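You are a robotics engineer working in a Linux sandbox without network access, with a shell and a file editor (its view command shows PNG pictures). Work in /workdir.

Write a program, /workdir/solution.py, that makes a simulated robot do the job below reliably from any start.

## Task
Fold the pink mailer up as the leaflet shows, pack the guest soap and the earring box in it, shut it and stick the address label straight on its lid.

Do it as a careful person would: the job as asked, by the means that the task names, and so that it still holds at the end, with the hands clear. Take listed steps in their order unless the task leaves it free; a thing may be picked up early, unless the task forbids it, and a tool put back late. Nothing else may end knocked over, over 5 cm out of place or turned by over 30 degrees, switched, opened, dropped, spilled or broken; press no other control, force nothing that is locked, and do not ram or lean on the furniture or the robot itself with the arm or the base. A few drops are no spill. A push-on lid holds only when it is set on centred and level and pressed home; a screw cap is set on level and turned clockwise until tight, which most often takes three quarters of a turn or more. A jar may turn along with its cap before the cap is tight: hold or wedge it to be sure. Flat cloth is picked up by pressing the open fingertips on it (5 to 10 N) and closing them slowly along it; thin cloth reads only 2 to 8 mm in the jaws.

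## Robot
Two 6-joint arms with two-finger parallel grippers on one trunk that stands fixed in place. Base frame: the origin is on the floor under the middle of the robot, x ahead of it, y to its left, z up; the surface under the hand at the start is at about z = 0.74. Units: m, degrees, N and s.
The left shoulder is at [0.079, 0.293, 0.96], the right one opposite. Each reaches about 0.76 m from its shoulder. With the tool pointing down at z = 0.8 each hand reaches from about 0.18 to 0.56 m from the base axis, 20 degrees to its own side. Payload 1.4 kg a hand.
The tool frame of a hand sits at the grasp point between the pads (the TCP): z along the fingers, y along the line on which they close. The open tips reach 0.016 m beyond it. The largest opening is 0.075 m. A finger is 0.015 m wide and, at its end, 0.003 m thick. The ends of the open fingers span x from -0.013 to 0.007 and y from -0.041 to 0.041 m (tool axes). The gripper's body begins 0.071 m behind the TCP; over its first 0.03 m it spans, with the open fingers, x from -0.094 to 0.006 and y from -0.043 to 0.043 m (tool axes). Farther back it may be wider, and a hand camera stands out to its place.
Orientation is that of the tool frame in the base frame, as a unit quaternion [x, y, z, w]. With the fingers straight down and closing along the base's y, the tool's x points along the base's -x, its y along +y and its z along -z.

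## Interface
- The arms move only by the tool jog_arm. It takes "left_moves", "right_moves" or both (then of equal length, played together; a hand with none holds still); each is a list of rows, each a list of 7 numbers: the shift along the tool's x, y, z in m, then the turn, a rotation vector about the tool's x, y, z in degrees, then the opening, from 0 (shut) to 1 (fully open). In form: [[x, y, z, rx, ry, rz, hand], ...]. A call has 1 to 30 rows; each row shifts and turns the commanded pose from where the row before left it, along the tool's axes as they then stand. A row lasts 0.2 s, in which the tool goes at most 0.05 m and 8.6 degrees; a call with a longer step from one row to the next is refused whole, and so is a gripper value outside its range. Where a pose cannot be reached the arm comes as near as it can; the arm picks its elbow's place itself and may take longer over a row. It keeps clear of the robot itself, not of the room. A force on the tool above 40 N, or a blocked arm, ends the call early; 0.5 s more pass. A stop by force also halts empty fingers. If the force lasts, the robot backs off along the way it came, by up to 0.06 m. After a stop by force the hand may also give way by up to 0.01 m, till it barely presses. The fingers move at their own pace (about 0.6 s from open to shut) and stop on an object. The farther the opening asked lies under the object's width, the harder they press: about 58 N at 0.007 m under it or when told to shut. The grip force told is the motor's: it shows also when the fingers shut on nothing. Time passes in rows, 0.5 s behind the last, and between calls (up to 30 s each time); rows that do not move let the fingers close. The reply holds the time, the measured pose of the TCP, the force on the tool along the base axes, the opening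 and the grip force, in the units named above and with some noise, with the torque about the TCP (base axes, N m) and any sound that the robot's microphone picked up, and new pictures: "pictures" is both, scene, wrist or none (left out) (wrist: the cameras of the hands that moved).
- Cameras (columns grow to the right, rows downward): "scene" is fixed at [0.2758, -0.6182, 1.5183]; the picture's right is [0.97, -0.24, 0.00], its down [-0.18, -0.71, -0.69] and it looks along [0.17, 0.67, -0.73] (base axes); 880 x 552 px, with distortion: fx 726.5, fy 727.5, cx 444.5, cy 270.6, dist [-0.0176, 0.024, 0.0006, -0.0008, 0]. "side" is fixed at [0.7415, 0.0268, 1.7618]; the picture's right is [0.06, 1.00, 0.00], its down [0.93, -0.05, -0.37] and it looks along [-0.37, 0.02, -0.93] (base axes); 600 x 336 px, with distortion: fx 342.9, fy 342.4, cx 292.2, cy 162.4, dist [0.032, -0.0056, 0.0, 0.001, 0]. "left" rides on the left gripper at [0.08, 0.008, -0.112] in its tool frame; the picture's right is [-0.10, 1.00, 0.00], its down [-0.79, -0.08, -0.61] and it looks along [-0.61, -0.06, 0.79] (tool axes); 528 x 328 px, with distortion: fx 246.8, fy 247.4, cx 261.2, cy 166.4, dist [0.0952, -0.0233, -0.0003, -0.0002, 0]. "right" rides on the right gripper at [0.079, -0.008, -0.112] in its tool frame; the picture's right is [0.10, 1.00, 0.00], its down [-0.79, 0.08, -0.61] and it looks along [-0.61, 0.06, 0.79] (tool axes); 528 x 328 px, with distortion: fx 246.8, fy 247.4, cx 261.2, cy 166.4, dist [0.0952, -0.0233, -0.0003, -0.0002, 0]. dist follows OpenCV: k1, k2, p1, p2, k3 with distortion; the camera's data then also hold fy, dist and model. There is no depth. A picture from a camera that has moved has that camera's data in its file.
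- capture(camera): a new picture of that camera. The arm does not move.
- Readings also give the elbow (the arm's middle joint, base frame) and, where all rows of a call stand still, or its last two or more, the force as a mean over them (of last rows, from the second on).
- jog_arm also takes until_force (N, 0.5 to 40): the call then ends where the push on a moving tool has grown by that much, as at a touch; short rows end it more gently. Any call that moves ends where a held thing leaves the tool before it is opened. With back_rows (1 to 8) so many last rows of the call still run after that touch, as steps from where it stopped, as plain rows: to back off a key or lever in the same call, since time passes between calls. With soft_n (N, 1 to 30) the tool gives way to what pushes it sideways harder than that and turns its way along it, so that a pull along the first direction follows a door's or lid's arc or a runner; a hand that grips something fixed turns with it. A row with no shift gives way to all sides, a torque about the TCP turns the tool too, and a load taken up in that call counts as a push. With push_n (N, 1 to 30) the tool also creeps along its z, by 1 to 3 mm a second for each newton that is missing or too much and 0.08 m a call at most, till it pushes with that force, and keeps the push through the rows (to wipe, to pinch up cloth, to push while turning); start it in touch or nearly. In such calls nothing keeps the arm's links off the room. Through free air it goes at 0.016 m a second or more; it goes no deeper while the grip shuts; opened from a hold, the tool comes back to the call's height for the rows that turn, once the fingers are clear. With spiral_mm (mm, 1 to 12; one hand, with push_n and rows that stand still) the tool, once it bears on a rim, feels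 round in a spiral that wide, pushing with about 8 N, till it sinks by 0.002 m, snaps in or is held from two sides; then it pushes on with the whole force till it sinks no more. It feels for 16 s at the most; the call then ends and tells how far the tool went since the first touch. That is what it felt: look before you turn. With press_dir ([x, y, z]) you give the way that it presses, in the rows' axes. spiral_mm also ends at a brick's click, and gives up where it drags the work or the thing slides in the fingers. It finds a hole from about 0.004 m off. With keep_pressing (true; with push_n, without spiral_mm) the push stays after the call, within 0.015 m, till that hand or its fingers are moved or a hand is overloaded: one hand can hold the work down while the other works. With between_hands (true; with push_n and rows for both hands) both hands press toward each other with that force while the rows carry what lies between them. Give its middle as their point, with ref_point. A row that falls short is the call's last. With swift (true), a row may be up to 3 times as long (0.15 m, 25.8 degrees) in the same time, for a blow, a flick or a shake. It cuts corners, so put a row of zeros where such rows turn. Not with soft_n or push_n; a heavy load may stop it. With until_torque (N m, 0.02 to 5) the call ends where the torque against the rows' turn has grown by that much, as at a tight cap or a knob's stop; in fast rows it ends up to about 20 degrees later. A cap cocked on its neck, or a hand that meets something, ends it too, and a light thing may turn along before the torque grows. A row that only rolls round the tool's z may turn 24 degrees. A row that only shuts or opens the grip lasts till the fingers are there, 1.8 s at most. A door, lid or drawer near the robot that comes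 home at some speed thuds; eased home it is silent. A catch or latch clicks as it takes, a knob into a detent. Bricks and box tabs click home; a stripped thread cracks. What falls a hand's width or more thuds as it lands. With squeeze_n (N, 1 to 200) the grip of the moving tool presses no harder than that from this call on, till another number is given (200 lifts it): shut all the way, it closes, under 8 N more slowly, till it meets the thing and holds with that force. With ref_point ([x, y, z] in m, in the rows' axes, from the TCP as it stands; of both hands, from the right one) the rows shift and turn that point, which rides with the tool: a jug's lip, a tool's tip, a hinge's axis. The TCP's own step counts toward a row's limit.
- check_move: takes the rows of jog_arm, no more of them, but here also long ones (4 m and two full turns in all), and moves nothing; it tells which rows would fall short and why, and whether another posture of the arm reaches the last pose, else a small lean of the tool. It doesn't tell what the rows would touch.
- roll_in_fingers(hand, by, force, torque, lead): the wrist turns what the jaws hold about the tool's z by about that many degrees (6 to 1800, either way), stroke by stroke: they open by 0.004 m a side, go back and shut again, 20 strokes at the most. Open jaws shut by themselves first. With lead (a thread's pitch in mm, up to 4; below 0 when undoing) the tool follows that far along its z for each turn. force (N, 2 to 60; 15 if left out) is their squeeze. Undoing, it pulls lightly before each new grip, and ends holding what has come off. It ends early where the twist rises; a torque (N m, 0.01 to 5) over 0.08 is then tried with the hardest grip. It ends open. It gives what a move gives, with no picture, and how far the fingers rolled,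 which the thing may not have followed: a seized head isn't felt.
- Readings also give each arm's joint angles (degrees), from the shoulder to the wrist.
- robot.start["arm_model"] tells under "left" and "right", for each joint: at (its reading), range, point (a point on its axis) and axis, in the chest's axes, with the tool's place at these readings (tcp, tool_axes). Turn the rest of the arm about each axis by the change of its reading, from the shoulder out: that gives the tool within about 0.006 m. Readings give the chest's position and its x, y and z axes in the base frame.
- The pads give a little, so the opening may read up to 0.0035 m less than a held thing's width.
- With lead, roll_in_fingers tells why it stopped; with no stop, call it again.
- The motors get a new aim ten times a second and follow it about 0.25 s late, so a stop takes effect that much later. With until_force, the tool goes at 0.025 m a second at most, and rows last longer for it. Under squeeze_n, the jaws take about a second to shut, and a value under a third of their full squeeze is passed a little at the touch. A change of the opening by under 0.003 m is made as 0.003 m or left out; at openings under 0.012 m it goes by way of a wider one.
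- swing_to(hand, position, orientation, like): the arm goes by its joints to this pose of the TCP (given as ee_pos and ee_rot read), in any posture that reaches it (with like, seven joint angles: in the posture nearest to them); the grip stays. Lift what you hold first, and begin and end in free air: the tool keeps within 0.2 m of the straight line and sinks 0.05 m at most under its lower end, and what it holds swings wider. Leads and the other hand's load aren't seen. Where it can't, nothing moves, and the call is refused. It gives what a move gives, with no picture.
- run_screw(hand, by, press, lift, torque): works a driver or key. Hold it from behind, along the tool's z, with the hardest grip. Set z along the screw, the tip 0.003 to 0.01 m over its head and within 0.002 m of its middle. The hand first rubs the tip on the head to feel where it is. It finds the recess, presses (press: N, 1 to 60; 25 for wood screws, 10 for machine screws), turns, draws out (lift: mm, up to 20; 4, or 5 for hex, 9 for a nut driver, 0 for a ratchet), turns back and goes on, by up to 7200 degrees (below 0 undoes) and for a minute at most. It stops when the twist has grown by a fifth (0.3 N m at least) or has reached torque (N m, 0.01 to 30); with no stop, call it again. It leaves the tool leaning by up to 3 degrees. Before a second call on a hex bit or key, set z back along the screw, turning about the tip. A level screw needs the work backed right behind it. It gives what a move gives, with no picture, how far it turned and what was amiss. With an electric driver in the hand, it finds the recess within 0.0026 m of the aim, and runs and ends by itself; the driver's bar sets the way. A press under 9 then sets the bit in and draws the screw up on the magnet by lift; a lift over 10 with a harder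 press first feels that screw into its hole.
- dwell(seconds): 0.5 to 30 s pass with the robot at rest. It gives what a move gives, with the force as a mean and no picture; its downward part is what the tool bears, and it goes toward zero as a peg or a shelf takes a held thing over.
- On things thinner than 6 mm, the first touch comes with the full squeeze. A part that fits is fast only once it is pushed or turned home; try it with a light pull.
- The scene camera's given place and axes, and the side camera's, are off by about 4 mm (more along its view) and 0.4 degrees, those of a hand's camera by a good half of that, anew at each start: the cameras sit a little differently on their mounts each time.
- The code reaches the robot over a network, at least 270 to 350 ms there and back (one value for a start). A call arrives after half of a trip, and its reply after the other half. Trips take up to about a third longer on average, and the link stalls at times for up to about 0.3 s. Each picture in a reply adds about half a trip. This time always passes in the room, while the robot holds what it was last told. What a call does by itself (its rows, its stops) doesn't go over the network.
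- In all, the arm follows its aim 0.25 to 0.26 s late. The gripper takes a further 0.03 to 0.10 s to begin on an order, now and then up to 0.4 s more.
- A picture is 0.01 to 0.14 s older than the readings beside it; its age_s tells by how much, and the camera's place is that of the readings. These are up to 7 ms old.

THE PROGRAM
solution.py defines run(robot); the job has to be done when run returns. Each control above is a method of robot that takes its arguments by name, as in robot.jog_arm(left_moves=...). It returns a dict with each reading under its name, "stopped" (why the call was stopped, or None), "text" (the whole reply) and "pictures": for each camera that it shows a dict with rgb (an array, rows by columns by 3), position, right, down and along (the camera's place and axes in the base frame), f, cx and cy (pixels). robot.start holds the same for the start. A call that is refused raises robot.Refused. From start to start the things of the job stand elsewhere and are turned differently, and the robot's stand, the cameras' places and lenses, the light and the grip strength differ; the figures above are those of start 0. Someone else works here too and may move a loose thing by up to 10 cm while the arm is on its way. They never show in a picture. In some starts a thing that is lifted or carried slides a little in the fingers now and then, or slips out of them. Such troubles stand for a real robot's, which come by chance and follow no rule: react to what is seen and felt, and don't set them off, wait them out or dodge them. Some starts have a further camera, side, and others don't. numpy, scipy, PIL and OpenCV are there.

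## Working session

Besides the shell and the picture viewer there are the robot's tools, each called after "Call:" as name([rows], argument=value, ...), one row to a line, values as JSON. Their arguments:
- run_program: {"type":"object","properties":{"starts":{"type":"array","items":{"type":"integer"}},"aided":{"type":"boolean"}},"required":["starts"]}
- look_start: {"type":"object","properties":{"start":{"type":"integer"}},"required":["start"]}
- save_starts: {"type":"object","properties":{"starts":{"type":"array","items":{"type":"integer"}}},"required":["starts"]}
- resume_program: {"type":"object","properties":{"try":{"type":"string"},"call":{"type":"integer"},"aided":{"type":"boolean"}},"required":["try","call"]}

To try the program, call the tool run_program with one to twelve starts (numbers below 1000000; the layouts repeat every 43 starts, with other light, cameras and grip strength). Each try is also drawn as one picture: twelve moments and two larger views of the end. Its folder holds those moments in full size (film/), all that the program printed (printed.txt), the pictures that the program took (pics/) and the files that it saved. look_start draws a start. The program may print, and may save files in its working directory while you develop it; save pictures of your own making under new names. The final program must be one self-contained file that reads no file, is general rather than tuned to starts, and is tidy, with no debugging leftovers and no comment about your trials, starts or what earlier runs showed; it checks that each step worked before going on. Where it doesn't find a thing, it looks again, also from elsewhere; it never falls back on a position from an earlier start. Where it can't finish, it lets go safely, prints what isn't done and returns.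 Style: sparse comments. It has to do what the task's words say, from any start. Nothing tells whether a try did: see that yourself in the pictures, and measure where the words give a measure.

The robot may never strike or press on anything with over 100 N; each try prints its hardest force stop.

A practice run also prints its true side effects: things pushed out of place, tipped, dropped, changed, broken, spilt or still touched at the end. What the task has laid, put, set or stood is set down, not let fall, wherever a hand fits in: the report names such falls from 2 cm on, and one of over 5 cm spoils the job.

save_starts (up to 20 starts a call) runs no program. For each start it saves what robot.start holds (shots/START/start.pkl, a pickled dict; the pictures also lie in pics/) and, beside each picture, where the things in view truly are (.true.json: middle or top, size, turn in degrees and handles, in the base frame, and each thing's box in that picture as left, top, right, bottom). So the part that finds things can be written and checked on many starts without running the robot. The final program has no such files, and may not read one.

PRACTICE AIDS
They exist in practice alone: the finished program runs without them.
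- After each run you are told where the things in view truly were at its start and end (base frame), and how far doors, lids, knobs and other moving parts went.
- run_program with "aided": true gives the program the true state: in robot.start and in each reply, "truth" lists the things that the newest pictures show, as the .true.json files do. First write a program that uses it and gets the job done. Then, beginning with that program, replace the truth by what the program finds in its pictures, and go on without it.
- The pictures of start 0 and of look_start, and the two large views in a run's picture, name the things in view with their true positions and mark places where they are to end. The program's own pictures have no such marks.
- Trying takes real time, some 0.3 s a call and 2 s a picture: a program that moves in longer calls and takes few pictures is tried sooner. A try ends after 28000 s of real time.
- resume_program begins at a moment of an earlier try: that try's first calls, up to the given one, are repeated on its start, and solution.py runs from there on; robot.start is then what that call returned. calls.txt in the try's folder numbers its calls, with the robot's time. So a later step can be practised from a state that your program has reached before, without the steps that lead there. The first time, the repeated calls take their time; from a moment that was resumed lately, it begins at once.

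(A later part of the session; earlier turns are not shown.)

```bash
cd /workdir; sed -n 860,1302p dev/job.py
```

```text
            score, P = find_block([self.look("left")], name, SIZES[name], 0, before[:2, 3], 110)
            if near and score <= 0.5:
                break
            self.things[name] = turned_like(P if score > 0.5 else self.seek(name, [], before), before, name)
            near = np.linalg.norm((inv(before) @ self.things[name])[:2, 3]) < 9
            if near and score > 0.5:
                break
        else:
            raise Trouble(f"the {name} does not stay put")
        stroke.frame = self.things[name] @ inv(before) @ F
        self.run(stroke.to((0, 4, 30)).to((0, 4, 6)).wait(1))
        stroke.gap = 0
        self.run(stroke.wait(6), squeeze_n=13)
        self.check_hold(name, self.run(stroke.by(Z * 30).wait(1)))
        return stroke, lean

    def holds(self, name):
        return self.gap["left"] < 10 and abs(self.width("left") - SIZES[name][0] - 2) < 8

    def check_hold(self, name, kept):
        if not kept or not self.holds(name):
            raise Trouble(f"the {name} is not in the fingers")

    def put(self, name, stroke, height):
        self.check_hold(name, self.run(stroke.to((0, 4, height + 16), step=14).to((0, 4, height + 6), force=-2 * Z, step=5).wait(1)))
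        self.things[name] = stroke.M
        self.run(stroke.rebase().to(rows=1).to(gap=self.width("left") + 10, rows=1).wait(3))

    def in_the_way(self, P, way):
        shapes = [np.array(panel[3], np.float32) for panel in PANELS.values()]
        points = [tuple(at(inv(M), P[:3, 3])[:2]) for M in way]
        return max(cv2.pointPolygonTest(shape, p, True) for shape in shapes for p in points) > -62

    def park(self, name, way):
        """Sets a thing down where the blank will not touch it and where it can be taken for packing."""
        others = [P[:3, 3] for other, P in self.things.items() if other != name]
        spots = [flat_pose(x, y, 0) for y in (330, 365, 400, 435, 470) for x in (390, 440, 490, 540)]
        spot = min(spots, key=lambda P: 100 * self.in_the_way(P, way) + sum(max(0, 105 - np.linalg.norm(P[:3, 3] - p)) for p in others))
        stroke, lean = self.take(name, (10, 20, 0, 30, -12, 40, -24, 50), (0, 15, -15, 30, -30))
        for F in (spot @ pose(R=rot(Z * yaw)) for yaw in (-110, -90, -135, -70, -160, -45)):
            if self.reaches("left", *(placed(F, (0, 4, z), upright(Y, a)) for z in (6, 60) for a in (lean, PACK_LEAN)), room=10):
                break
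        else:
            F = stroke.M
        stroke = Stroke(self, "left", stroke.R, frame=F).arrive((0, 4, 36), 36)
        self.put(name, stroke, 0)
        self.run(stroke.by(Z * 45, step=23), squeeze_n=200)

    def pack(self, name):
        if self.inside(name):
            return self.shift_back(name)
        self.run(self.away("right"))
        if not any(self.grips(name, [PACK_LEAN])):
            self.park(name, [self.M])
        taken, _ = self.take(name, [PACK_LEAN])
        try:
            self.lay_in(name, taken.R)
        except (Blocked, Unreachable):
            if self.holds(name):
                self.put(name, taken.arrive((0, 4, 36), 85), 0)
            raise

    def lay_in(self, name, R):
        place = pose(PACKING[name])
        stroke = Stroke(self, "left", R, frame=self.M @ place).arrive((-195 - place[0, 3], 0, 38), 36)
        self.check_hold(name, self.run(stroke.by(Z * 44, step=22), pictures="wrist"))
        self.locate()
        stroke.frame = self.M @ place
        self.check_hold(name, self.run(stroke.to((0, -10, 82), step=35).to((0, 4, 76)).wait(1)))
        stroke.frame = stroke.frame @ pose(np.clip(stroke.p - stroke.reached(), -4, 4) * (1, 1, 0))
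        self.put(name, stroke, CARD)
        self.run(stroke.to((0, -6, 80), step=20).by(vec(0, -45, 25), step=26), squeeze_n=200)

    def inside(self, name):
        """Where a thing lies in the mailer, or None."""
        score, P = find_block([self.look(hand) for hand in HANDS], name, (*SIZES[name][:2], 0), CARD + 18, self.M[:2, 3], 90)
        place = (inv(self.M) @ P)[:2, 3]
        if score > 0.35 and (abs(place) < (70, 36)).all():
            self.things[name] = turned_like(P, self.M, name)
            return tuple(place)

    def packed(self, name):
        """Whether a thing is in the mailer and leaves room for the tuck flap behind the front wall."""
        place = self.inside(name)
        return bool(place) and place[1] - SIZES[name][1] / 2 > -43

    def shift_back(self, name):
        P = self.things[name]
        stroke = Stroke(self, "left", upright(Y, PACK_LEAN), gap=SIZES[name][0] + 14, frame=P).arrive((0, -6, 85), 110)
        self.run(stroke.to((0, 4, 60)).to((0, 4, CARD + 7)).wait(1), self.away("right"))
        stroke.gap = 0
        self.run(stroke.wait(4), squeeze_n=13)
        stroke.by(8 * Z).frame = self.M @ pose(((inv(self.M) @ P)[0, 3], PACKING[name][1], 0))
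        self.put(name, stroke, CARD)
        self.run(stroke.to((0, -6, 80), step=20).by(vec(0, -45, 25), step=26), squeeze_n=200)

    def intrusion(self, P):
        """How deep points lie in the feeder or the leaflet."""
        F, L = at(inv(self.feeder), P), at(inv(self.leaflet), P)
        feeder = np.minimum(60 - abs(F[..., 0]), 68 - abs(F[..., 1] - 41))
        return np.maximum(feeder, np.minimum(200 - abs(L[..., 0]), L[..., 1]))

    def place_for(self, zone, least, turn):
        """The place within both arms' reach, near the middle, at which the zone stays clear."""
        places = [flat_pose(x, y, turn - 90) for x in range(int(max(least, min(self.edge + 85, 420))), 441, 5) for y in range(-40, 131, 10) if x + 0.8 * y < 505]
        remote = lambda x, y: np.hypot(x - 402, y - 10) / 7 + 0.6 * max(0, 388 - x)
        return min(places, key=lambda M: remote(*M[:2, 3]) + max(0, self.intrusion(at(M, zone)).max() + 12))

    def way_to(self, goal, cell=20, notch=7.5):
        """Poses of the flat blank from here to the goal, on which it brushes against as little as possible."""
        steps = np.arange(-8, 10), np.arange(-17, 15), np.arange(0, 360, notch)
        x, y, yaw = goal[0, 3] + cell * steps[0], goal[1, 3] + cell * steps[1], yaw_of(goal) + steps[2]
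        turned = np.array([OUTLINE[::5, 0] @ rot(Z * a).T for a in yaw])
        toll = np.full((len(x), len(y), len(yaw)), 1e6)
        for i, j in itertools.product(range(1, len(x) - 1), range(1, len(y) - 1)):
            P = turned + (x[i], y[j], TABLE)
            depth = np.maximum(self.intrusion(P), 80 - P[..., 0]).max(1)
            remote = max(0, np.hypot(x[i] - 60, abs(y[j]) + 212) - 575) + max(0, min(goal[0, 3], self.M[0, 3]) - 20 - x[i])
            remote += 2 * max(0, min(self.edge + 115, goal[0, 3]) - x[i])
            toll[i, j] = np.maximum(depth + 20, 0) ** 2 / 300 + remote / 15
        length = np.linalg.norm(np.indices((3, 3, 3)) - 1, axis=0)
        cost = np.full(toll.shape, 1e9)
        cost[8, 17, 0] = 0
        for _ in range(60):
            cost = np.minimum(cost, grey_erosion(cost, structure=-length, mode="wrap") + toll)
        node = (np.clip(abs(x - self.M[0, 3]).argmin(), 1, len(x) - 2), np.clip(abs(y - self.M[1, 3]).argmin(), 1, len(y) - 2),
                int(np.round((yaw_of(self.M) - yaw_of(goal)) / notch)))
        track = [node]
        while cost[node[0], node[1], node[2] % len(yaw)] > 0:
            near = cost[node[0] - 1:node[0] + 2, node[1] - 1:node[1] + 2].take(node[2] + np.arange(-1, 2), 2, mode="wrap") + length
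            near[1, 1, 1] = np.inf
            node = tuple(np.add(node, np.unravel_index(near.argmin(), near.shape)) - 1)
            track.append(node)
        track = np.array([(x[i], y[j], yaw_of(goal) + k * notch) for i, j, k in track])
        track[0] = *self.M[:2, 3], track[0, 2] + wrap(yaw_of(self.M) - track[0, 2])
        for _ in range(3):
            track[1:-1] = (track[:-2] + track[1:-1] + track[2:]) / 3
        return [flat_pose(*node) for node in track]

    def slide(self, way, pads, presses, lean):
        """Two fingertips press on the mailer at the pads and take it through the places in way."""
        start, strokes = self.M, []
        for hand, p, press in zip(HANDS, pads, presses):
            R = start[:3, :3].T @ self.slide_axes(hand, [at(M, p) for M in (start, *way)], lean)
            strokes.append(Stroke(self, hand, R, frame=start).arrive(p - 14 * unit(press), 90 + p[2] / 2))
            strokes[-1].to(p + 1.5 * unit(press), force=0.7 * press, step=6).wait(1)
        self.run(*strokes)
        for first in range(0, len(way), 5):
            part = way[first:first + 5]
            for stroke, p, press in zip(strokes, pads, presses):
                if press[2]:
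                    stroke.touched(CARD)
                for T in inv(start) @ np.array(part):
                    lead = (1.5 - 0.3 * press[2]) * unit((at(T, p) - stroke.p) * (1, 1, 0) + 1e-6)
                    stroke.to(at(T, p), force=lead + T[:3, :3] @ press, step=15)
            self.M = part[-1]
            self.watch(*(stroke.wait(1) for stroke in strokes))
            if self.astray(part[-1], 30, 12):
                break
        for stroke, press in zip(strokes, presses):
            stroke.stay()
            stroke.to(force=press * Z, rows=2).to(rows=2).by(-14 * unit(T[:3, :3] @ press), step=14)
        self.run(*strokes)

    def slide_axes(self, hand, tips, lean):
        """Tool axes that reach all the tips and keep the hand's camera and body off the feeder and the leaflet."""
        far, inward = max(tips, key=lambda t: np.linalg.norm((t - self.arms[hand].points[0])[:2])), SIDE[hand] * Y

        def crowding(R):
            cameras, bodies = (np.array(tips) + R @ (part - TIP) for part in (vec(88, 0, -124), vec(-75, 0, -90)))
            leaflet = at(inv(self.leaflet), bodies)[:, 1].max() - 12
            return max(-42, leaflet, np.minimum(self.intrusion(cameras), TABLE + FEEDER - cameras[:, 2]).max())

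        poses = [placed(np.eye(4), far + Z * 30, facing(leaning((inward, lean)), inward + share * X)) for share in (0, 1, 3)]
        first = self.eased(hand, poses[0])[:3, :3]
        return first if crowding(first) == -42 else min((self.eased(hand, T)[:3, :3] for T in poses), key=crowding)

    def leg(self, way, pads):
        """How many places of the way the hands can follow with their fingertips on these pads."""
        for count, M in enumerate([self.M, *way]):
            left, right = tips = at(M, pads)
            spans = [np.linalg.norm((tip - self.arms[hand].points[0])[:2]) for hand, tip in zip(HANDS, tips)]
            if left[1] - right[1] < 165 or tips[:, 0].min() < max(self.edge + 22, 270) or max(spans) > 590 \
                    or min(spans) < 295 or abs(yaw_of(inv(self.M) @ M)) > 65:
                return count - 1
        return len(way)

    def bring_blank(self):
        way = self.way_to(self.work)
        for name in self.things:
            if self.in_the_way(self.things[name], way[1:] + [self.work]):
                self.park(name, way)
                self.clear()
        way = way[1:] or [self.work]
        pairs = [np.array(pair) for pair in itertools.permutations(PADS, 2) if np.linalg.norm(pair[0] - pair[1]) > 270]
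        pads = max(pairs, key=lambda pads: self.leg(way, pads) + np.ptp(at(self.M, pads)[:, 1]) / 800 + np.linalg.norm(pads[0] - pads[1]) / 800)
        if self.leg(way, pads) < 1:
            raise Unreachable("the blank is out of reach")
        self.slide(way[:self.leg(way, pads)], pads, [-10 * Z] * 2, 12)

    def bring_box(self, goal):
        turn, shift = np.clip(wrap(yaw_of(goal) - yaw_of(self.M)), -60, 60), goal[:3, 3] - self.M[:3, 3]
        count = int(max(abs(turn) / 5, np.linalg.norm(shift) / 12, 2))
        self.slide([pose(self.M[:3, 3] + s * shift, rot(Z * s * turn) @ self.M[:3, :3])
                    for s in np.arange(1, count + 1) / count], [vec(s * 98, 0, 48) for s in (-1, 1)], [4 * X, -4 * X], 20)

    def survey(self):
        """Looks over the table for its edge, the leaflet, the things and the label."""
        views = []
        for x, lean in ((295, 0), (380, 27)):
            paths = {h: self.cross(h, self.eased(h, placed(flat_pose(x, -s * 280, -90), (0, 0, 240), upright(Y, lean))), TABLE + 140)
                     for h, s in SIDE.items()}
            self.play(paths, dict.fromkeys(HANDS, 0), rest=1, pictures="both")
            views += [self.look(h) for h in HANDS]
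        grid = table_grid((760, 0), 330, 6, 0)
        seen = sum(evidence(view, "paper", grid) * (evidence(view, "card", grid) < 0) for view in views)
        _, M = match(np.clip(seen, -1, 1) * (grid[..., 0] > 540), grid, [rectangle(200, 40)], range(-105, -74, 3), 30)
        self.leaflet = M @ pose(-40 * Y)
        views += [self.look("scene"), View(self.robot.start["pictures"]["scene"], self.tints.get("scene", CARD_TINT))]
        self.edge = table_edge(views) + 12
        self.things = {name: self.seek(name, views) for name in PACKING}
        self.feeder = self.seek("label", views)

    def seek(self, name, views, guess=None):
        """Finds a thing or the label on its side of the table, and looks again from elsewhere till it is sure."""
        hand, base, yaws = ("right", FEEDER, range(-130, -49, 8)) if name == "label" else ("left", 0, range(0, 180, 10))
        s, best = -SIDE[hand], (0.45, None)
        find = lambda views: find_block(views, name, SIZES[name], base, (450, s * 290), 250, yaws)
        if views:
            score, guess = find(views)
            if score > 0.72:
                return guess
        above = np.clip(guess[0, 3] - 25, 280, 560), np.clip(s * guess[1, 3], 150, 450)
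        for x, y in (above, (400, 330), (300, 350), (520, 250), (430, 430), (380, 170)):
            y = max(y, (s * self.M[1, 3] + 225) * (self.angles["back"] > 60))
            T = self.eased(hand, placed(flat_pose(x, s * y, -90), (0, 0, 200), upright(Y, 8)))
            self.play({hand: self.rise(hand, TABLE + 130)}, {hand: self.gap[hand]})
            self.play({hand: self.swing(hand, T)}, {hand: 0}, rest=2, pictures="wrist")
            best = max(best, find([self.look(hand)]), key=lambda found: found[0])
            if best[0] > 0.58:
                break
        if best[1] is None:
            raise Trouble(f"the {name} is not to be found")
        return best[1]

    def until(self, done, step, *args, creases=(), tries=3):
        """Repeats a step, which may bend these creases, till it is seen to have worked."""
        why = "it did not take"
        for _ in range(tries):
            if done():
                return
            try:
                step(*args)
            except Trouble as trouble:
                why = self.note(trouble)
            self.clear(*creases)
        if not done():
            raise Trouble(f"{step.__name__.replace('_', ' ')} failed: {why}")

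    def crease(self, name, angle, step, *args, also=(), tries=4):
        self.until(lambda: self.angles[name] > angle, step, *args, creases=[name, *also], tries=tries)

    def keep_near(self, goal, shift, turn, step, *args):
        """Brings the mailer back if it has strayed; the work goes on even where that does not quite succeed."""
        for _ in range(3):
            if self.astray(goal, shift, turn):
                try:
                    step(*args)
                except Trouble as trouble:
                    self.note(trouble)
                self.clear()

    def prepare(self):
        for tries_left in (2, 1, 0):
            self.find_blank()
            if self.calibrate():
                break
            if not tries_left:
                raise Trouble("the blank is not to be seen")
            self.run(*(self.away(hand) for hand in HANDS))
        self.survey()
        self.clear()

    def arrange(self):
        self.work = self.place_for(*CREASING)
        ready = lambda: not self.astray(self.work, 28, 10) and not any(self.in_the_way(P, [self.work]) for P in self.things.values())
        self.until(ready, self.bring_blank, tries=10)

    def make_creases(self):
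        for hand in HANDS[::-1]:
            self.crease(hand + " back ear", 70, self.fold_back_ear, hand)
            self.keep_near(self.work, 35, 12, self.square)
        self.until(lambda: self.angles["base"] + self.angles["back"] > 9, self.crease_back, "right", creases=["base", "back"])
        self.crease("front", 80, self.fold_front, "left", also=["left front ear", "right front ear"])
        self.keep_near(self.work, 25, 7, self.square)
        for hand in HANDS:
            self.crease(hand + " front ear", 68, self.fold_front_ear, hand)
        self.keep_near(self.work, 25, 7, self.square)
        for hand in HANDS:
            self.crease(hand + " wall", 15, self.crease_side, hand)

    def make_walls(self):
        try:
            self.until(lambda: len(self.locked) == 2, self.build_walls, creases=side_creases(*HANDS) + ["lid"])
        except Trouble:
            if any(self.angles[hand + " wall"] < 82 or self.side_bend(hand) < 245 for hand in HANDS):
                raise
            self.doubts.append("a side wall's tab was not heard to click home")
        self.loose = {"lid"}
        self.angles.update({name: 90 for name in NAMES if name in ("front", "back") or "ear" in name}, base=0)
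        self.angles.update(zip(side_creases(*HANDS), (90, 81, 99) * 2))
        self.work = self.place_for(*CLOSING)

    def fetch_box(self):
        """Takes the open mailer back to its place by the front wall."""
        hand = "left" if self.M[1, 3] > -20 else "right"
        s = SIDE[hand]
        stroke = Stroke(self, hand, upright(-s * X, 40), gap=36).arrive((s * 35, -52, 82), 120)
        self.watch(stroke.wait(1), self.aside(OTHER[hand]))
        self.run(stroke.to((s * 35, -51, 45)).to(gap=0).wait(1), squeeze_n=200)
        self.haul(self.work, stroke.rebase(True))
        self.run(stroke.to(rows=1).to(gap=28).wait(1).by(vec(s * 15, 0, 45), step=20))

    def keep_box(self):
        self.keep_near(self.work, 24, 7, self.fetch_box)

    def fill(self):
        self.keep_box()
        for name in PACKING:
            self.until(lambda: self.packed(name), self.pack, name, tries=4)
            del self.things[name]

    def shut(self):
        self.keep_box()
        self.crease("tuck", 52, self.fold_tuck, also=["lid", "left wing", "right wing"])
        self.keep_box()
        self.until(lambda: min(self.angles[name] for name in LID_FLAPS[1:]) > 78, self.fold_wings, creases=["lid", *LID_FLAPS])
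        self.loose = {"lid", "tuck"}
        self.until(lambda: self.tucked() and self.lid_angle() > 86.5, self.close_lid, creases=["lid", "tuck"], tries=9)

    def label_plan(self):
        """Tool axes that reach the label's free edge, and a place for the mailer where they reach its lid."""
        grips = itertools.product((15, 22, 30, 38, 46, 54), range(-60, 61, 15), (1, -1))
        places = list(itertools.product((410, 450, 490), (0, -45, 45), range(-75, 76, 15), (23, 31)))
        places.sort(key=lambda p: p[0] + abs(p[1]) + 2 * abs(p[2] + 5) + 20 * p[3])
        places[:0] = [(*self.M[:2, 3], yaw_of(self.M) + 90, slope) for slope in (23, 31)]
        for pitch, turn, side in sorted(grips, key=lambda g: g[0] + 0.4 * abs(g[1])):
            grip = lambda pitch: rot(-X * pitch) @ rot(Z * turn) @ facing(Y, side * X)
            if not self.reaches("right", *(placed(self.feeder, p, grip(pitch)) for p in label_way(grip(pitch), FEEDER)), room=8):
                continue
            for x, y, yaw, slope in places:
                M = flat_pose(x, y, yaw - 90)
                poses = [placed(M @ LABEL_PLACE, p, grip(slope)) for p in label_way(grip(slope), LID)]
                if self.intrusion(at(M, BOX_RIM)).max() < -25 and self.reaches("right", *poses, room=20) \
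                        and self.label_pin(M @ LABEL_PLACE, poses)[0] > 36:
                    return grip(pitch), grip(slope), M
        raise Unreachable("the label is out of reach")

    def label_pin(self, F, others):
        """The room, place and axes with which the left hand best holds the label down beside the right one."""
        best = (-np.inf, None, None)
        for x, heading, lean in itertools.product((-28, 0, 28), (-65, -35), (30, 40)):
            p, R = vec(x, 22, LID), F[:3, :3].T @ facing(leaning((-Y, lean), (X, -5)), rot(Z * heading) @ X)
            poses = [placed(F, p + z * Z, R) for z in (0, 45)]
            if self.reaches("left", *poses):
                room = min(self.apart(P, T) for P in poses for T in others[:2])
                best = max(best, (room, p, R), key=lambda b: b[0])
                if best[0] > 44:
                    break
        return best

    def away(self, hand):
        T = inv(self.M) @ self.eased(hand, placed(flat_pose(350, -SIDE[hand] * 340, -90), Z * 170, upright(unit((-SIDE[hand], 0.6, 0)), 15)))
        return Stroke(self, hand, T[:3, :3], gap=OPEN).arrive(at(T, TIP), 130)

    def take_label(self, R):
        """Pinches a corner of the label and lifts it off the feeder."""
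        high = self.feeder[:3, :3].T @ self.eased("right", placed(self.feeder, (0, -10, 140), upright(Y, 10)))[:3, :3]
        self.run(Stroke(self, "right", high, frame=self.feeder).arrive((0, -10, 140), 130).wait(1), self.away("left"), pictures="wrist")
        score, P = find_block([self.look("right")], "label", SIZES["label"], FEEDER, self.feeder[:2, 3], 100, yaw_of(self.feeder) + np.arange(-30, 31, 6))
        moved = score < 0.6 or np.linalg.norm((inv(self.feeder) @ P)[:2, 3]) > 30
        self.feeder = P if score > 0.6 else self.seek("label", [], self.feeder)
        if moved:
            raise Trouble("the label is not where it was")
        p, before, _, above = label_way(R, FEEDER)
        stroke = Stroke(self, "right", R, gap=24, frame=self.feeder).arrive(before, 140)
        self.run(stroke.wait(1))
        self.run(stroke.to(p, step=8))
        self.run(stroke.to(p + 0.6 * (p - stroke.reached())).wait(1))
        stroke.gap = 0
        self.run(stroke.wait(4), squeeze_n=200)
        self.run(stroke.by(28 * Z).wait(1))
        self.run(stroke.to(above + 10 * Z))

    def lay_label(self, R):
        p, back, clear, above = label_way(R, LID)
        stroke = Stroke(self, "right", R, frame=self.M @ LABEL_PLACE).arrive(above + 10 * Z, 150)
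        self.run(stroke)
        self.watch(self.aside("left"), stroke.wait(1))
        stroke.frame = F = self.M @ LABEL_PLACE
        self.run(stroke.to(p + 22 * Z).wait(1))
        self.run(stroke.to(p + 7 * Z, step=5).wait(1))
        _, spot, axes = self.label_pin(F, [placed(F, q, R) for q in (p, back, clear)])
        pin = Stroke(self, "left", axes, frame=F).arrive(spot + 40 * Z, 120)
        self.run(pin)
        self.run(pin.to(spot + 8 * Z).to(spot, force=-7 * Z, rows=3).wait(1))
        self.run(stroke.to(gap=9).by(3 * Z).wait(1))
        self.run(stroke.to(back + 10 * Z, step=6))
        self.run(pin.to(rows=1).by(Z * 25, step=13))
        self.run(self.away("left"))
        self.run(stroke.to(clear, step=20))

    def smooth_label(self):
        self.run(self.away("right"))
        dabs = [at(LABEL_PLACE, (x, y, LID)) for x, y in ((-30, 22), (0, 22), (30, 22), (30, 0), (30, -22), (0, -22), (-30, -22), (-30, 0), (0, 0))]
        far = max(at(self.M, dabs), key=lambda p: np.linalg.norm(p - self.arms["left"].points[0]))
        R = self.M[:3, :3].T @ self.eased("left", placed(np.eye(4), far + (8, 0, 40), upright(unit((1, -1, 0)), 10)))[:3, :3]
        pin = Stroke(self, "left", R).arrive(dabs[0] + 12 * Z, 110)
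        for p in dabs:
            p = p + Z * (51.5 - p[1]) * max(0, cos(self.lid_angle()))
            pin.to(p + 13 * Z, step=30).to(p, force=-7 * Z, rows=2).wait(1).to(p + 13 * Z, rows=2)
        self.run(pin.by(40 * Z, step=20))

    def label_fit(self):
        """The label's place and turn on the lid, measured from where it belongs, or None."""
        score, P = find_block([self.look(hand) for hand in HANDS], "label", SIZES["label"], LID + 0.5, self.M[:2, 3], 70)
        if score > 0.5:
            return tuple(offset(inv(self.M @ LABEL_PLACE) @ turned_like(P, self.M, "label"))[[0, 1, 5]])

    def apply_label(self):
        take, lay, M = self.label_plan()
        self.keep_near(M, 20, 7, self.bring_box, M)
        self.take_label(take)
        self.lay_label(lay)
        self.laid = True
        self.clear("lid")
        self.smooth_label()

    def label(self):
        self.until(lambda: self.laid and self.label_fit(), self.apply_label, creases=["lid"])
        x, y, turn = self.label_fit()
        if np.hypot(x, y) > 12 or abs(turn) > 5:
            raise Trouble(f"the label is {np.hypot(x, y):.0f} mm off and turned by {turn:.0f} degrees")
```

```bash
cd /workdir; cat dev/show.py; python3 dev/show.py 057_start171 > /tmp/o.txt 2>&1; awk '/## fill/{f=1} f' runs/057_start171/log.txt | cut -c1-330 | sed -E 's/ (LBE|LFE|RBE|RFE|LI|RI|LT|RT|LW|RW)=[-0-9]+//g' | head -150
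```

```text
"show.py RUN [from-to | regex]: log lines with only the angles that changed"
import sys,glob,re
arg=sys.argv[2] if len(sys.argv)>2 else '0-9999'; rng=re.fullmatch(r'(\d+)-(\d+)',arg)
for d in sorted(glob.glob(f'/workdir/runs/{sys.argv[1]}*')):
    print('==',d.split('/')[-1]); last={}; cur={}; n=0; on=False
    for l in open(d+'/log.txt'):
        l=l.rstrip(); cur.update(re.findall(r' ([A-Za-z]{1,3})=(-?\d+)',l))
        if re.match(r'\d+ \d+s',l):
            n=int(l.split()[0]); ch={k:v for k,v in sorted(cur.items()) if abs(int(v)-int(last.get(k,0)))>1}
            l=re.sub(r' [A-Za-z]{1,3}=-?\d+','',l); l=re.sub(r'(-?\d+\.\d?)(?=[ \]])',lambda m:str(round(float(m.group(1)))),l); l=re.sub(r' +\]',']',re.sub(r'\[ +','[',re.sub(' +',' ',l)))
            if 'retreat' in l: l=re.sub(r' [lr]\[-?(1[7-9]|20)\d -?\d+ [12]\d\d\] F\[[^\]]*\] w\d+','',l)
            l=l.replace('(right hand): the force on the tool passed its limit','R').replace('(left hand): the force on the tool passed its limit','L')+' '+' '.join(f'{k}={v}' for k,v in ch.items())
            on=int(rng[1])<=n<=int(rng[2]) if rng else bool(re.search(arg,l))
            if ' look:' in l and not ch: continue
            if on: print('\n'+l[:230],end=''); last.update(ch)
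            elif rng: last.update(ch)
        elif l.startswith('  '):
            if on or not rng and re.search(arg,l): print(' |'+l[2:150],end='')
        elif on: print('\n'+l[:100],end='')
    print()
## fill 445s [402.   22.1] -94
139 451s watch:234 l[-65.3  52.  107.7] F[-2  2  2] w2.2 M(-4,9,0) soap(-36,7,12,-90,t0) B=89 F=89 LWg=-0 L=0 RWg=-1 T=0
140 451s look:915 M(-4,9,0) B=89 F=89 LWg=-0 L=0 RWg=-1 T=0
   see 0.69 0.1s [2 3 0]
141 456s watch:234 l[-64.1  53.9 108.1] F[-2 -8  1] w2.6 r[ 28.2  32.7 195.3] F[3 1 0] w0.0 M(-4,10,-3) soap(-35,8,12,-94,t0) box(28,-1,12,-95,t0) B=90 F=89 LWg=4 L=2 RWg=-1 T=24
   see 0.76 0.1s [0 0 1]
142 459s fold_tuck:704 l[-64.   53.3 108.2] F[0 0 1] w2.2 r[ 30.8  15.6 147.3] F[-1  1  5] w0.0 M(-3,12,-0) soap(-34,9,12,-91,t0) box(29,2,12,-93,t0) B=90 LWg=3 L=1 RWg=-1 T=119
143 462s fold_tuck:706 l[-64.7  53.9 108.4] F[-2  4  2] w2.2 r[ 25.6   9.6 236.1] F[-3  2 -1] w0.0 M(-3,12,-0) box(30,3,12,-92,t0) B=90 F=89 LWg=2 L=0 RWg=-1 T=62
144 465s leave:685 l[-146.1   52.1  154.1] F[ 1 -1 -1] w44.4 M(-3,12,-0) B=90 LWg=1 L=0 RWg=-1 T=62
145 469s retreat:284 l[-165.3  -98.   195.8] F[-2 -1 -1] w0.0 r[189.  -44.2 194.7] F[-1  3  0] w0.0 M(-3,12,-0) LWg=1 RWg=-1 T=62
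   seeF 0.91 0.6s [1 0 0]
146 474s watch:234 l[-65.   49.8 109.8] F[-1  1  2] w2.2 M(-4,9,0) B=90 F=89 LWg=1 L=1 RWg=-1 T=62
147 474s look:915 M(-4,9,0) box(28,-0,12,-91,t0) B=90 F=89 LWg=1 L=1 RWg=-1 T=62
   see 0.85 0.0s [3 2 0]
148 482s fold_wing:722 l[-63.8  51.8 110.3] F[ 0 -5  0] w2.2 r[ 62.6  44.9 106.9] F[ 0 -3  0] w48.1 M(-4,12,0) soap(-34,8,12,-90,t0) box(29,3,12,-91,t0) LWg=2 L=1 RWg=124
149 485s fold_wing:724 l[-64.7  50.8 109.8] F[-5  3  3] w2.2 r[ 54.8  47.9 104.2] F[ 9 -5  4] w5.2 M(-5,9,-1) soap(-36,7,12,-91,t0) box(27,0,12,-92,t0) LWg=3 L=1 RWg=172
150 489s leave:685 l[-146.6   47.5  152.7] F[ 0  0 -1] w47.4 M(-9,9,-2) soap(-39,7,12,-92,t0) box(23,-0,12,-93,t0) B=90 LWg=1 L=1 RWg=172 T=62
151 489s look:915 M(-9,9,-2) B=90 LWg=1 L=1 RWg=172 T=62
152 489s look:915 M(-9,9,-2) soap(-40,7,12,-92,t0) B=90 LWg=1 L=1 RWg=172 T=62
   see 0.73 0.1s [-1  3  2]
153 495s fold_wing:722 l[-62.6  44.4 111.5] F[ 0 -6  0] w47.7 r[ 51.3  48.5 105.8] F[2 1 1] w5.2 M(-12,12,-3,t1) soap(-42,11,14,-93,t1) box(21,1,13,-94,t1) LWg=128 L=0 RWg=172
154 498s fold_wing:724 l[-54.2  45.6 108. ] F[-3 -6  1] w6.3 r[ 52.2  45.8 105.6] F[4 1 0] w5.2 M(-8,6,-1) soap(-40,4,13,-91,t0) box(23,-2,13,-92,t0) LWg=172 L=1 RWg=172
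155 502s leave:685 r[154.   34.8 107.9] F[-1  4  0] w52.5 M(-3,11,2,t1) soap(-34,7,13,-88,t1) box(29,3,13,-90,t1) B=90 LWg=172 L=1 RWg=103 T=62
156 502s look:915 M(-3,11,2,t1) B=90 LWg=172 L=1 RWg=103 T=62
157 502s look:915 M(-3,11,2,t1) box(29,3,13,-89,t1) B=90 LWg=172 L=1 RWg=103 T=62
   see 0.77 0.1s [ 5  4 -1] RWg:93/103
158 506s leave:685 l[-151.5   32.9  113. ] F[-1  5 -1] w52.2 M(-5,11,-1) soap(-37,7,12,-91,t0) box(27,1,12,-92,t0) LWg=102 RWg=103
159 510s retreat:284 l[-169.5  -93.9  198.4] F[-1  2  0] w0.0 r[188.  -45.8 194.4] F[0 2 0] w0.0 M(-5,11,-1) LWg=102 RWg=103 T=62
   seeF 0.87 0.4s [1 0 1]
160 513s watch:234 l[-32.5 -52.   86.8] F[0 2 2] w35.9 r[188.6 -46.8 194.8] F[ 1 -4 -2] w0.0 M(-4,9,-1) B=90 F=90 LWg=102 L=0 RWg=103 T=62
   see 0.81 0.0s [1 0 1]
161 516s fetch_box:1179 l[-32.7 -50.6  49.2] F[ 0 -4  1] w2.6 M(-4,9,-0) soap(-36,6,12,-91,t0) box(27,0,12,-92,t0) B=90 F=90 LWg=102 L=0
162 518s watch:234 l[-33.1 -47.3  49. ] F[0 4 2] w2.6 M(-5,16,0,t1) soap(-37,12,13,-90,t1) box(25,5,13,-92,t1) B=90 F=90 LWg=102 L=0
163 518s look:915 M(-5,16,0,t1) B=90 F=90 LWg=102 L=0
   see 0.74 0.1s [ 1 -2  0]
164 522s fetch_box:1181 l[-46.2 -51.   91.2] F[ 0 -1 -3] w27.4 M(-5,11,0) soap(-36,7,12,-90,t0) box(27,2,12,-92,t0) B=90 F=90 LWg=102 L=0 RWg=103 T=62
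165 525s retreat:284 l[-173.2  -88.4  197.1] F[0 4 0] w0.0 r[186.8 -55.5 194.4] F[0 3 1] w0.0 M(-5,11,0) LWg=102 RWg=103 T=62
   seeF 0.86 0.1s [2 1 1]
166 530s watch:234 l[-173.9  -88.   197.3] F[ 0 -3 -1] w0.0 r[ 89.3 -26.7  74.4] F[ 2 -4  1] w0.0 M(-4,9,-0) B=90 F=90 LWg=102 L=0 RWg=103 T=62
   see 0.92 0.0s [ 0 -1  1]
167 532s pin_wall:750 r[ 81.4 -24.5  64.6] F[ 4 -2 11] w0.0 M(-8,12,-1) soap(-40,9,12,-91,t0) box(23,2,12,-93,t0) B=90 F=90 LWg=102 L=0 RWg=103 T=62
168 534s pin_wall:751 r[ 83.2 -25.6  62.6] F[ 1 -1 14] w0.0 M(-8,12,-1) B=90 F=90 LWg=102 L=0 RWg=103 T=62
169 539s watch:234 l[ 28.8  33.4 144.1] F[1 2 5] w55.9 M(-8,12,-1) B=90 F=90 LWg=102 L=5 RWg=103 T=116
170 539s look:915 M(-8,12,-1) B=90 F=90 LWg=102 L=5 RWg=103 T=116
171 539s look:915 M(-8,12,-1) B=90 F=90 LWg=102 L=5 RWg=103 T=116
172 539s look:915 M(-8,12,-1) B=90 F=90 LWg=102 L=5 RWg=103 T=116
   see 0.57 0.8s [2 1 0] RT:81/92 RI:99/87
173 543s shut_lid:798 l[ 31.5   4.9 118.4] F[1 1 4] w56.2 r[ 85.5 -29.1  61.5] F[ 7  1 20] w0.0 M(-5,8,0) B=90 F=90 LWg=102 L=28 RWg=103 T=116
174 550s shut_lid:804 l[ 32.  -25.2  80.4] F[-3 -5  4] w42.2 r[ 85.7 -28.5  61.9] F[ 4  2 19] w0.0 M(-5,8,0) B=91 F=90 LWg=101 L=68 RWg=103 T=116
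175 553s shut_lid:807 l[  6.6 -42.3 112.4] F[ 3  2 -1] w56.2 r[ 85.2 -27.8  62.2] F[ 4  1 19] w0.0 M(-5,8,0) F=89 LWg=101 L=48 RWg=103 T=87
176 555s shut_lid:808 r[102.9 -23.4  81.3] F[-1 -1 -2] w0.0 M(-5,9,0) soap(-38,6,12,-90,t0) F=89 LWg=101 L=49 RWg=103 T=87
177 560s retreat:284 l[-172.8  -91.8  197.6] F[1 3 0] w0.0 r[188.4 -52.7 193.1] F[-1  1 -2] w0.0 M(-12,18,-4) soap(-44,15,12,-94,t0) box(20,6,12,-95,t0) LWg=101 RWg=103 T=68
   seeF 0.87 0.4s [1 0 0] RT:81/94 RI:99/85
178 565s watch:234 l[-167.5 -102.7  197.4] F[ 2 -3 -1] w0.0 r[ 90.1 -27.9  75.5] F[ 3 -3  2] w0.0 M(-4,10,0) B=90 F=89 LWg=101 L=37 RWg=103 T=68
   see 1.18 0.0s [ 0 -2  1] RT:81/94 RI:99/85
179 567s pin_wall:750 r[ 81.1 -25.5  64.2] F[2 0 9] w0.0 M(-7,13,-0) soap(-39,9,12,-91,t0) box(25,3,12,-92,t0) B=90 F=89 LWg=101 L=37 RWg=103 T=68
180 569s pin_wall:751 r[ 82.7 -27.5  62.3] F[ 3  0 15] w0.0 M(-7,13,-0) B=90 F=89 LWg=101 L=37 RWg=103 T=68
181 576s open_lid:768 l[ 24.6  28.6 170.7] F[-1 -7  0] w0.0 M(-7,13,-0) B=88 F=89 LWg=101 L=-13 RWg=103 T=87
182 578s open_lid:770 l[ 24.7 -48.6 196.9] F[1 5 0] w0.0 r[ 83.3 -27.2  62.1] F[ 1  0 15] w0.0 M(-7,13,-0) B=89 F=89 LWg=101 L=0 RWg=103 T=68
183 581s open_lid:771 r[100.6 -23.   83.2] F[-3  4 -1] w0.0 M(-7,13,-0) B=89 F=89 LWg=101 L=0 RWg=103 T=68
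184 585s retreat:284 l[-170.4  -98.4  198.1] F[0 4 0] w0.0 r[189.6 -42.6 193.9] F[ 0  0 -1] w0.0 M(-7,13,-0) LWg=101 RWg=103 T=68
   seeF 0.88 0.4s [1 1 1] RT:81/94 RI:99/85
185 589s watch:234 l[-32.6 -52.7  86.6] F[ 0 -1  1] w35.9 r[189.7 -42.4 195.1] F[ 2 -3 -1] w0.0 M(-4,9,-0) B=89 F=89 LWg=101 L=0 RWg=103 T=68
   see 0.79 0.0s [-1  1  1]
186 592s fetch_box:1179 l[-33.1 -51.1  48.2] F[1 1 1] w2.6 M(-3,10,-0) soap(-35,6,12,-91,t0) box(29,-1,12,-92,t0) B=89 F=90 LWg=101 L=0
187 594s watch:234 l[-34.4 -50.1  48.1] F[-2  3  5] w2.6 M(-5,13,-1,t1) soap(-37,8,13,-90,t1) box(27,1,13,-92,t1) B=89 F=90 LWg=101 L=0
188 594s look:915 M(-5,13,-1,t1) box(27,1,12,-92,t1) B=89 F=90 LWg=101 L=0
   see 0.79 0.0s [ 1 -2  1] RI:99/85
189 597s fetch_box:1181 l[-48.9 -52.3  88.2] F[ 1  0 -3] w27.4 M(-3,12,-1) soap(-35,7,12,-90,t0) box(28,2,12,-92,t0) B=89 F=90 LWg=101 L=0 RWg=103 T=67
190 601s retreat:284 l[-172.   -91.4  197.8] F[ 0 -2 -1] w0.0 r[188.1 -53.8 193.3] F[-1  3  1] w0.0 M(-3,12,-1) LWg=101 RWg=103 T=67
   seeF 0.85 0.0s [2 1 1] RT:81/94 RI:99/85
191 605s watch:234 l[-172.7  -90.4  198.5] F[ 0 -3 -2] w0.0 r[ 87.9 -28.2  73.9] F[ 2 -2  3] w0.0 M(-4,9,-1) B=89 F=90 LWg=101 L=0 RWg=103 T=67
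   see 0.93 0.0s [1 0 1] RT:81/94 RI:99/85
192 608s pin_wall:750 r[ 82.3 -26.1  64.1] F[ 5 -4 11] w0.0 M(-5,10,-1) soap(-38,7,12,-90,t0) box(26,-0,12,-92,t0) B=89 F=90 LWg=101 L=1 RWg=103 T=67
193 610s pin_wall:751 r[ 83.5 -27.7  62.3] F[ 2  2 16] w0.0 M(-5,10,-1) B=89 F=90 LWg=101 L=1 RWg=103 T=67
194 614s watch:234 l[ 27.5  28.4 141.8] F[1 3 4] w55.9 M(-5,10,-1) B=89 F=90 LWg=101 L=16 RWg=103 T=115
195 614s look:915 M(-5,10,-1) B=89 F=90 LWg=101 L=16 RWg=103 T=115
196 614s look:915 M(-5,10,-1) B=89 F=90 LWg=101 L=16 RWg=103 T=115
197 614s look:915 M(-5,10,-1) B=89 F=90 LWg=101 L=16 RWg=103 T=115
   see 0.42 0.7s [3 0 1] RT:81/94 L:7/16 RI:99/85
198 619s shut_lid:798 l[ 28.    4.4 116.1] F[2 2 2] w55.9 r[ 84.1 -28.8  62.2] F[ 1  0 13] w0.0 M(-5,10,-1) B=90 F=90 LWg=101 L=38 RWg=103 T=115
199 625s shut_lid:804 l[ 29.4 -25.1  78.3] F[-3 -4  7] w38.5 r[ 83.9 -28.5  61.7] F[ 3  0 18] w0.0 M(-5,11,-1) soap(-38,7,12,-91,t0) B=90 F=90 LWg=101 L=73 RWg=103 T=115
200 628s shut_lid:807 l[  1.  -44.1 108.4] F[ 4  3 -2] w52.5 r[ 83.8 -27.5  61.9] F[ 2 -2 17] w0.0 M(-5,11,-1) F=89 LWg=101 L=66 RWg=103 T=104
201 630s shut_lid:808 r[102.8 -24.6  81.4] F[-3  4 -2] w0.0 M(-5,11,-1) F=89 LWg=101 L=66 RWg=103 T=104
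202 634s retreat:284 l[-175.3  -87.8  194.9] F[ 0  0 -2] w0.0 r[186.4 -54.2 192.8] F[-1 -1 -2] w0.0 M(-5,11,-1) LWg=101 RWg=103
   seeF 0.69 0.4s [3 0 1] RT:81/94 RI:99/85
203 637s press_lid:814 l[-48.6 -27.1 116.5] F[0 0 2] w0.0 r[ 47.9 -28.1 115. ] F[0 0 2] w0.0 M(-6,10,-0) LWg=101 L=66 RWg=103 T=104
204 641s press_lid:818 l[-51.8 -35.3  66.3] F[ 1 -1  2] w0.0 r[ 49.3 -36.7  64.3] F[1 1 5] w0.0 M(-6,10,-0) soap(-38,6,12,-91,t0) LWg=101 L=92 RWg=103
205 643s press_lid:819 l[-54.8 -36.2  63.6] F[ 1  1 12] w0.0 r[ 50.8 -37.7  62. ] F[ 1  2 15] w0.0 M(-6,10,-0) LWg=101 L=92 RWg=103
206 664s press_lid:820 l[-54.8 -36.3  63.6] F[ 0  1 12] w0.0 r[ 50.7 -37.9  62. ] F[ 1  0 14] w0.0 M(-6,10,-0) soap(-39,6,12,-91,t0) LWg=101 L=92 RWg=103
207 667s press_lid:822 l[-53.3 -35.5 119.2] F[ 1 -1 -3] w0.0 r[ 48.7 -37.4 115.8] F[ 0  0 -2] w0.0 M(-6,10,-0) LWg=101 L=92 RWg=103
208 670s retreat:284 l[-169.3  -90.   197.8] F[1 5 1] w0.0 r[190.3 -49.8 193.9] F[-2  3  0] w0.0 M(-6,10,-0) LWg=101 RWg=103
   seeF 0.73 0.4s [ 1 -2  0] RT:81/94 RI:99/85
209 672s press_lid:814 l[-49.3 -34.5  91.3] F[ 0 -1  2] w0.0 r[ 47.8 -35.5  90.8] F[-1  0  2] w0.0 M(-3,11,0) LWg=101 L=92 RWg=103
210 675s press_lid:818 l[-50.4 -35.9  65.9] F[1 0 1] w0.0 r[ 52.8 -37.2  63.8] F[ 2 -2  5] w0.0 M(-3,11,0) LWg=101 L=92 RWg=103
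211 678s press_lid:819 l[-52.6 -37.2  63.7] F[ 1  0 11] w0.0 r[ 54.  -39.   61.8] F[ 3 -1 14] w0.0 M(-3,11,0) LWg=101 L=92 RWg=103
212 699s press_lid:820 l[-52.5 -37.2  63.7] F[ 0 -1 12] w0.0 r[ 54.  -38.9  61.8] F[ 2 -1 13] w0.0 M(-3,11,0) LWg=101 L=92 RWg=103
213 702s press_lid:822 l[-49.6 -36.9 118.8] F[ 0  0 -2] w0.0 r[ 51.3 -36.5 117.2] F[-3  4 -1] w0.0 M(-3,11,0) LWg=101 L=92 RWg=103
214 704s retreat:284 l[-170.   -89.3  198.2] F[0 2 1] w0.0 r[189.6 -50.  193.7] F[-2  3  1] w0.0 M(-3,11,0) LWg=101 RWg=103
   seeF 0.68 0.4s [ 1 -1  0] RT:81/94 RI:99/85
215 707s press_lid:814 l[-50.2 -33.3  92.3] F[ 0 -1  1] w0.0 r[ 47.2 -31.9  91.9] F[0 0 2] w0.0 M(-4,11,0) LWg=101 L=92 RWg=103
216 710s press_lid:818 l[-51.7 -35.3  65.2] F[ 0 -1  1] w0.0 r[ 52. -36.  64.] F[-1  1  7] w0.0 M(-4,11,0) LWg=101 L=92 RWg=103
217 712s press_lid:819 l[-53.4 -36.2  63.5] F[ 1  2 13] w0.0 r[ 53.7 -36.6  62. ] F[ 1  0 13] w0.0 M(-4,11,0) LWg=101 L=92 RWg=103
218 734s press_lid:820 l[-53.3 -36.3  63.6] F[ 1  2 11] w0.0 r[ 53.6 -36.7  62.1] F[ 0 -1 14] w0.0 M(-4,11,0) LWg=101 L=92 RWg=103
219 736s press_lid:822 l[-51.2 -34.1 118.4] F[ 2  4 -1] w0.0 r[ 51.8 -35.8 115.8] F[ 0  0 -2] w0.0 M(-4,11,0) LWg=101 L=92 RWg=103
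220 739s retreat:284 l[-170.1  -90.2  196.7] F[-1  4  0] w0.0 r[188.5 -49.9 195.7] F[-1  3  1] w0.0 M(-4,11,0) LWg=101 RWg=103
   seeF 0.72 0.4s [ 1 -1  0] RT:81/94 RI:99/85
221 742s press_lid:814 l[-49.8 -33.1  92.5] F[-1  0  2] w0.0 r[ 48.6 -34.9  91.3] F[0 0 2] w0.0 M(-4,11,0) LWg=101 L=92 RWg=103
222 744s press_lid:818 l[-51.2 -35.4  65.5] F[ 0 -1  3] w0.0 r[ 52.2 -37.2  63.9] F[1 0 4] w0.0 M(-4,11,0) LWg=101 L=92 RWg=103
223 747s press_lid:819 l[-52.8 -36.6  63.5] F[ 2  2 12] w0.0 r[ 53.4 -38.9  62. ] F[ 0  0 14] w0.0 M(-4,11,0) LWg=101 L=92 RWg=103
224 768s press_lid:820 l[-52.7 -36.7  63.5] F[ 0  1 11] w0.0 r[ 53.3 -38.9  62.1] F[ 2  0 12] w0.0 M(-4,11,0) LWg=101 L=92 RWg=103
225 771s press_lid:822 l[-50.6 -35.4 118. ] F[ 0  2 -2] w0.0 r[ 52.3 -37.4 117.7] F[-1  0 -3] w0.0 M(-4,11,0) LWg=101 L=92 RWg=103
226 773s retreat:284 l[-170.4  -90.   198.9] F[-1  4  0] w0.0 r[189.  -49.5 196.8] F[-1  4  1] w0.0 M(-4,11,0) LWg=101 RWg=103
   seeF 0.71 0.3s [ 0 -1  0] RT:81/94 RI:99/85
## shut 773s [398.7  34.1] -96
227 777s slide:1006 l[-102.8   -3.1   52.1] F[-8 -2  8] w0.0 r[96.1 -1.2 49.9] F[ 9 -3  4] w0.0 M(-7,12,0) soap(-39,7,12,-89,t0) box(25,1,12,-91,t0) LWg=101 RWg=103
228 780s watch:234 l[-99.3   4.   53.3] F[-10  -6   5] w0.0 r[99.   3.8 49.7] F[ 7 -7  1] w0.0 M(-3,17,0) soap(-36,12,12,-89,t0) box(28,7,12,-91,t0) LWg=101 RWg=103
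   see 0.68 0.0s [ 0 -1  0] RT:81/94 RI:99/85
229 782s slide:1022 l[-115.9   -2.7   49.3] F[ 2  6 -1] w0.0 r[115.3  -2.2  46.4] F[-2  5 -1] w0.0 M(-2,12,1) soap(-35,7,12,-89,t0) box(29,1,12,-91,t0) LWg=101 RWg=103
230 785s retreat:284 l[-182.   -74.7  196.5] F[1 4 1] w0.0 r[182.7 -70.9 194.3] F[0 5 1] w0.0 M(-2,12,1) LWg=101 RWg=103
   seeF 0.85 0.0s [0 0 0] RT:81/94 RI:99/85
231 790s take_label:1238 l[-334.8 -104.2  170.4] F[-1  4  0] w75.1 r[245.6  18.4 140.2] F[ 0 -7 -1] w0.0 M(-2,10,0) B=91 F=89 L=92 RWg=103 T=88
   find label 0.74 [4 3 0]
232 795s take_label:1246 r[200.5 -12.3  74.6] F[ 0 -2  4] w24.1 M(-2,11,0) box(29,1,12,-91,t0) B=91 F=89 L=92 RWg=103 T=88
233 797s take_label:1247 r[213.   17.5  78.5] F[ 1 -2  5] w24.1 M(-1,25,8) soap(-35,15,12,-81,t0) box(29,20,12,-83,t0) B=91 F=89 L=92 RWg=103 T=88
234 799s take_label:1248 r[211.9  17.5  78.2] F[ 1 -3  6] w23.7 M(-1,25,8) B=91 F=89 L=92 RWg=103 T=88
235 801s take_label:1250 r[212.5  17.5  77. ] F[ 0 -2  3] w0.0 M(-1,25,8) label(244,24,78,-19,t0) B=91 F=89 L=92 RWg=103 T=88
236 803s take_label:1251 r[211.1  17.1 102.3] F[ 0  2 -4] w0.0 M(-1,25,8) label(244,21,91,-22,t22) B=91 F=89 L=92 RWg=103 T=88
237 805s take_label:1252 r[212.   17.3 131.4] F[-2  1 -3] w0.0 M(-1,25,8) label(243,21,120,-23,t24) B=91 F=89 L=92 RWg=103 T=88
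238 808s lay_label:1257 r[-12.9 -20.6 122.2] F[ 0 -1  2] w0.4 M(-1,25,8) label(15,-8,109,-3,t30) B=91 F=89 LWg=101 L=92 T=88
239 811s watch:234 l[-183.6  -71.2  198.7] F[1 1 2] w0.0 r[-13.  -20.5 121.4] F[1 0 3] w0.4 M(-1,25,8) label(15,-8,108,-3,t30) B=91 F=89 LWg=101 L=92 RWg=103 T=88
   see 0.79 0.0s [-4 -2  0] RT:81/94
240 814s lay_label:1260 r[ -8.2 -20.3  89.5] F[ 1 -2  2] w0.0 M(3,12,0) label(21,-7,79,-2,t26) B=91 F=89 LWg=101 L=92 RWg=103 T=88
241 816s lay_label:1261 r[ -9.3 -20.   73.3] F[ 3 -2  3] w0.0 M(3,12,0) label(21,-4,70,-1,t8) B=91 F=89 LWg=101 L=92 RWg=103 T=88
242 819s lay_label:1264 l[ -9.2  25.4 105.7] F[1 3 1] w0.0 M(3,12,0) B=91 F=89 LWg=101 L=91 RWg=103 T=88
243 821s lay_label:1265 l[-9.6 23.8 68.1] F[-5 -6 10] w0.0 M(3,12,0) label(20,-4,70,-0,t18) B=91 F=89 LWg=101 L=92 RWg=103 T=88
244 823s lay_label:1266 r[-10.8 -19.9  74.9] F[-2  2 -4] w10.4 M(3,12,0) label(21,-5,68,-0,t9) B=91 F=89 LWg=101 L=92 RWg=103 T=88
245 826s lay_label:1267 r[-11.7 -52.2  73. ] F[-1  2 -4] w10.4 M(3,12,0) label(21,-6,62,-1,t0) B=91 F=89 LWg=101 L=92 RWg=103 T=88
246 827s lay_label:1268 l[-5.7 26.1 87.4] F[ 0  0 -2] w0.0 M(3,12,0) label(21,-6,62,-1,t3) B=91 F=89 LWg=101 L=92 RWg=103 T=88
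247 830s lay_label:1269 l[-345.6  -67.3  170.6] F[-1  3  1] w75.1 M(3,12,0) F=89 LWg=101 L=92 RWg=103 T=88
248 832s lay_label:1270 r[-12.5 -63.7 105.6] F[-2  3 -4] w10.4 M(3,12,0) F=89 LWg=101 L=92 RWg=103 T=88
249 836s retreat:284 l[-193.   -43.8  198.3] F[0 2 0] w0.0 r[168.7 -97.5 194.3] F[ 0  1 -2] w0.0 M(3,12,0) LWg=101 RWg=103
   seeF 0.73 0.1s [0 0 1] RT:81/94 RI:99/85
250 839s smooth_label:1273 r[ 309.  -173.3  170.5] F[1 4 1] w75.1 M(-1,11,-0) B=91 F=89 LWg=101 L=92 T=88
251 846s smooth_label:1281 l[47.7 -3.4 69.3] F[-6 -5 10] w0.0 M(-1,11,-0) B=91 F=89 LWg=101 L=92 RWg=103 T=88
252 853s smooth_label:1281 l[19.7 -1.3 69.4] F[ 1  0 10] w0.0 M(-2,11,-0) B=91 F=89 LWg=101 L=92 RWg=103 T=88
253 856s smooth_label:1281 l[ 23.4   1.1 119.7] F[ 0  0 -2] w0.0 M(-2,11,-0) B=91 F=89 L=92 RWg=103 T=88
254 858s retreat:284 l[-192.1  -42.   196. ] F[1 5 1] w0.0 r[170.  -97.4 196.5] F[-1  0  0] w0.0 M(-2,11,-0) LWg=101 RWg=103
   seeF 0.72 0.2s [ 1 -1  1] RT:81/94 RI:99/85
   find label 0.86 [3 0 1]
```

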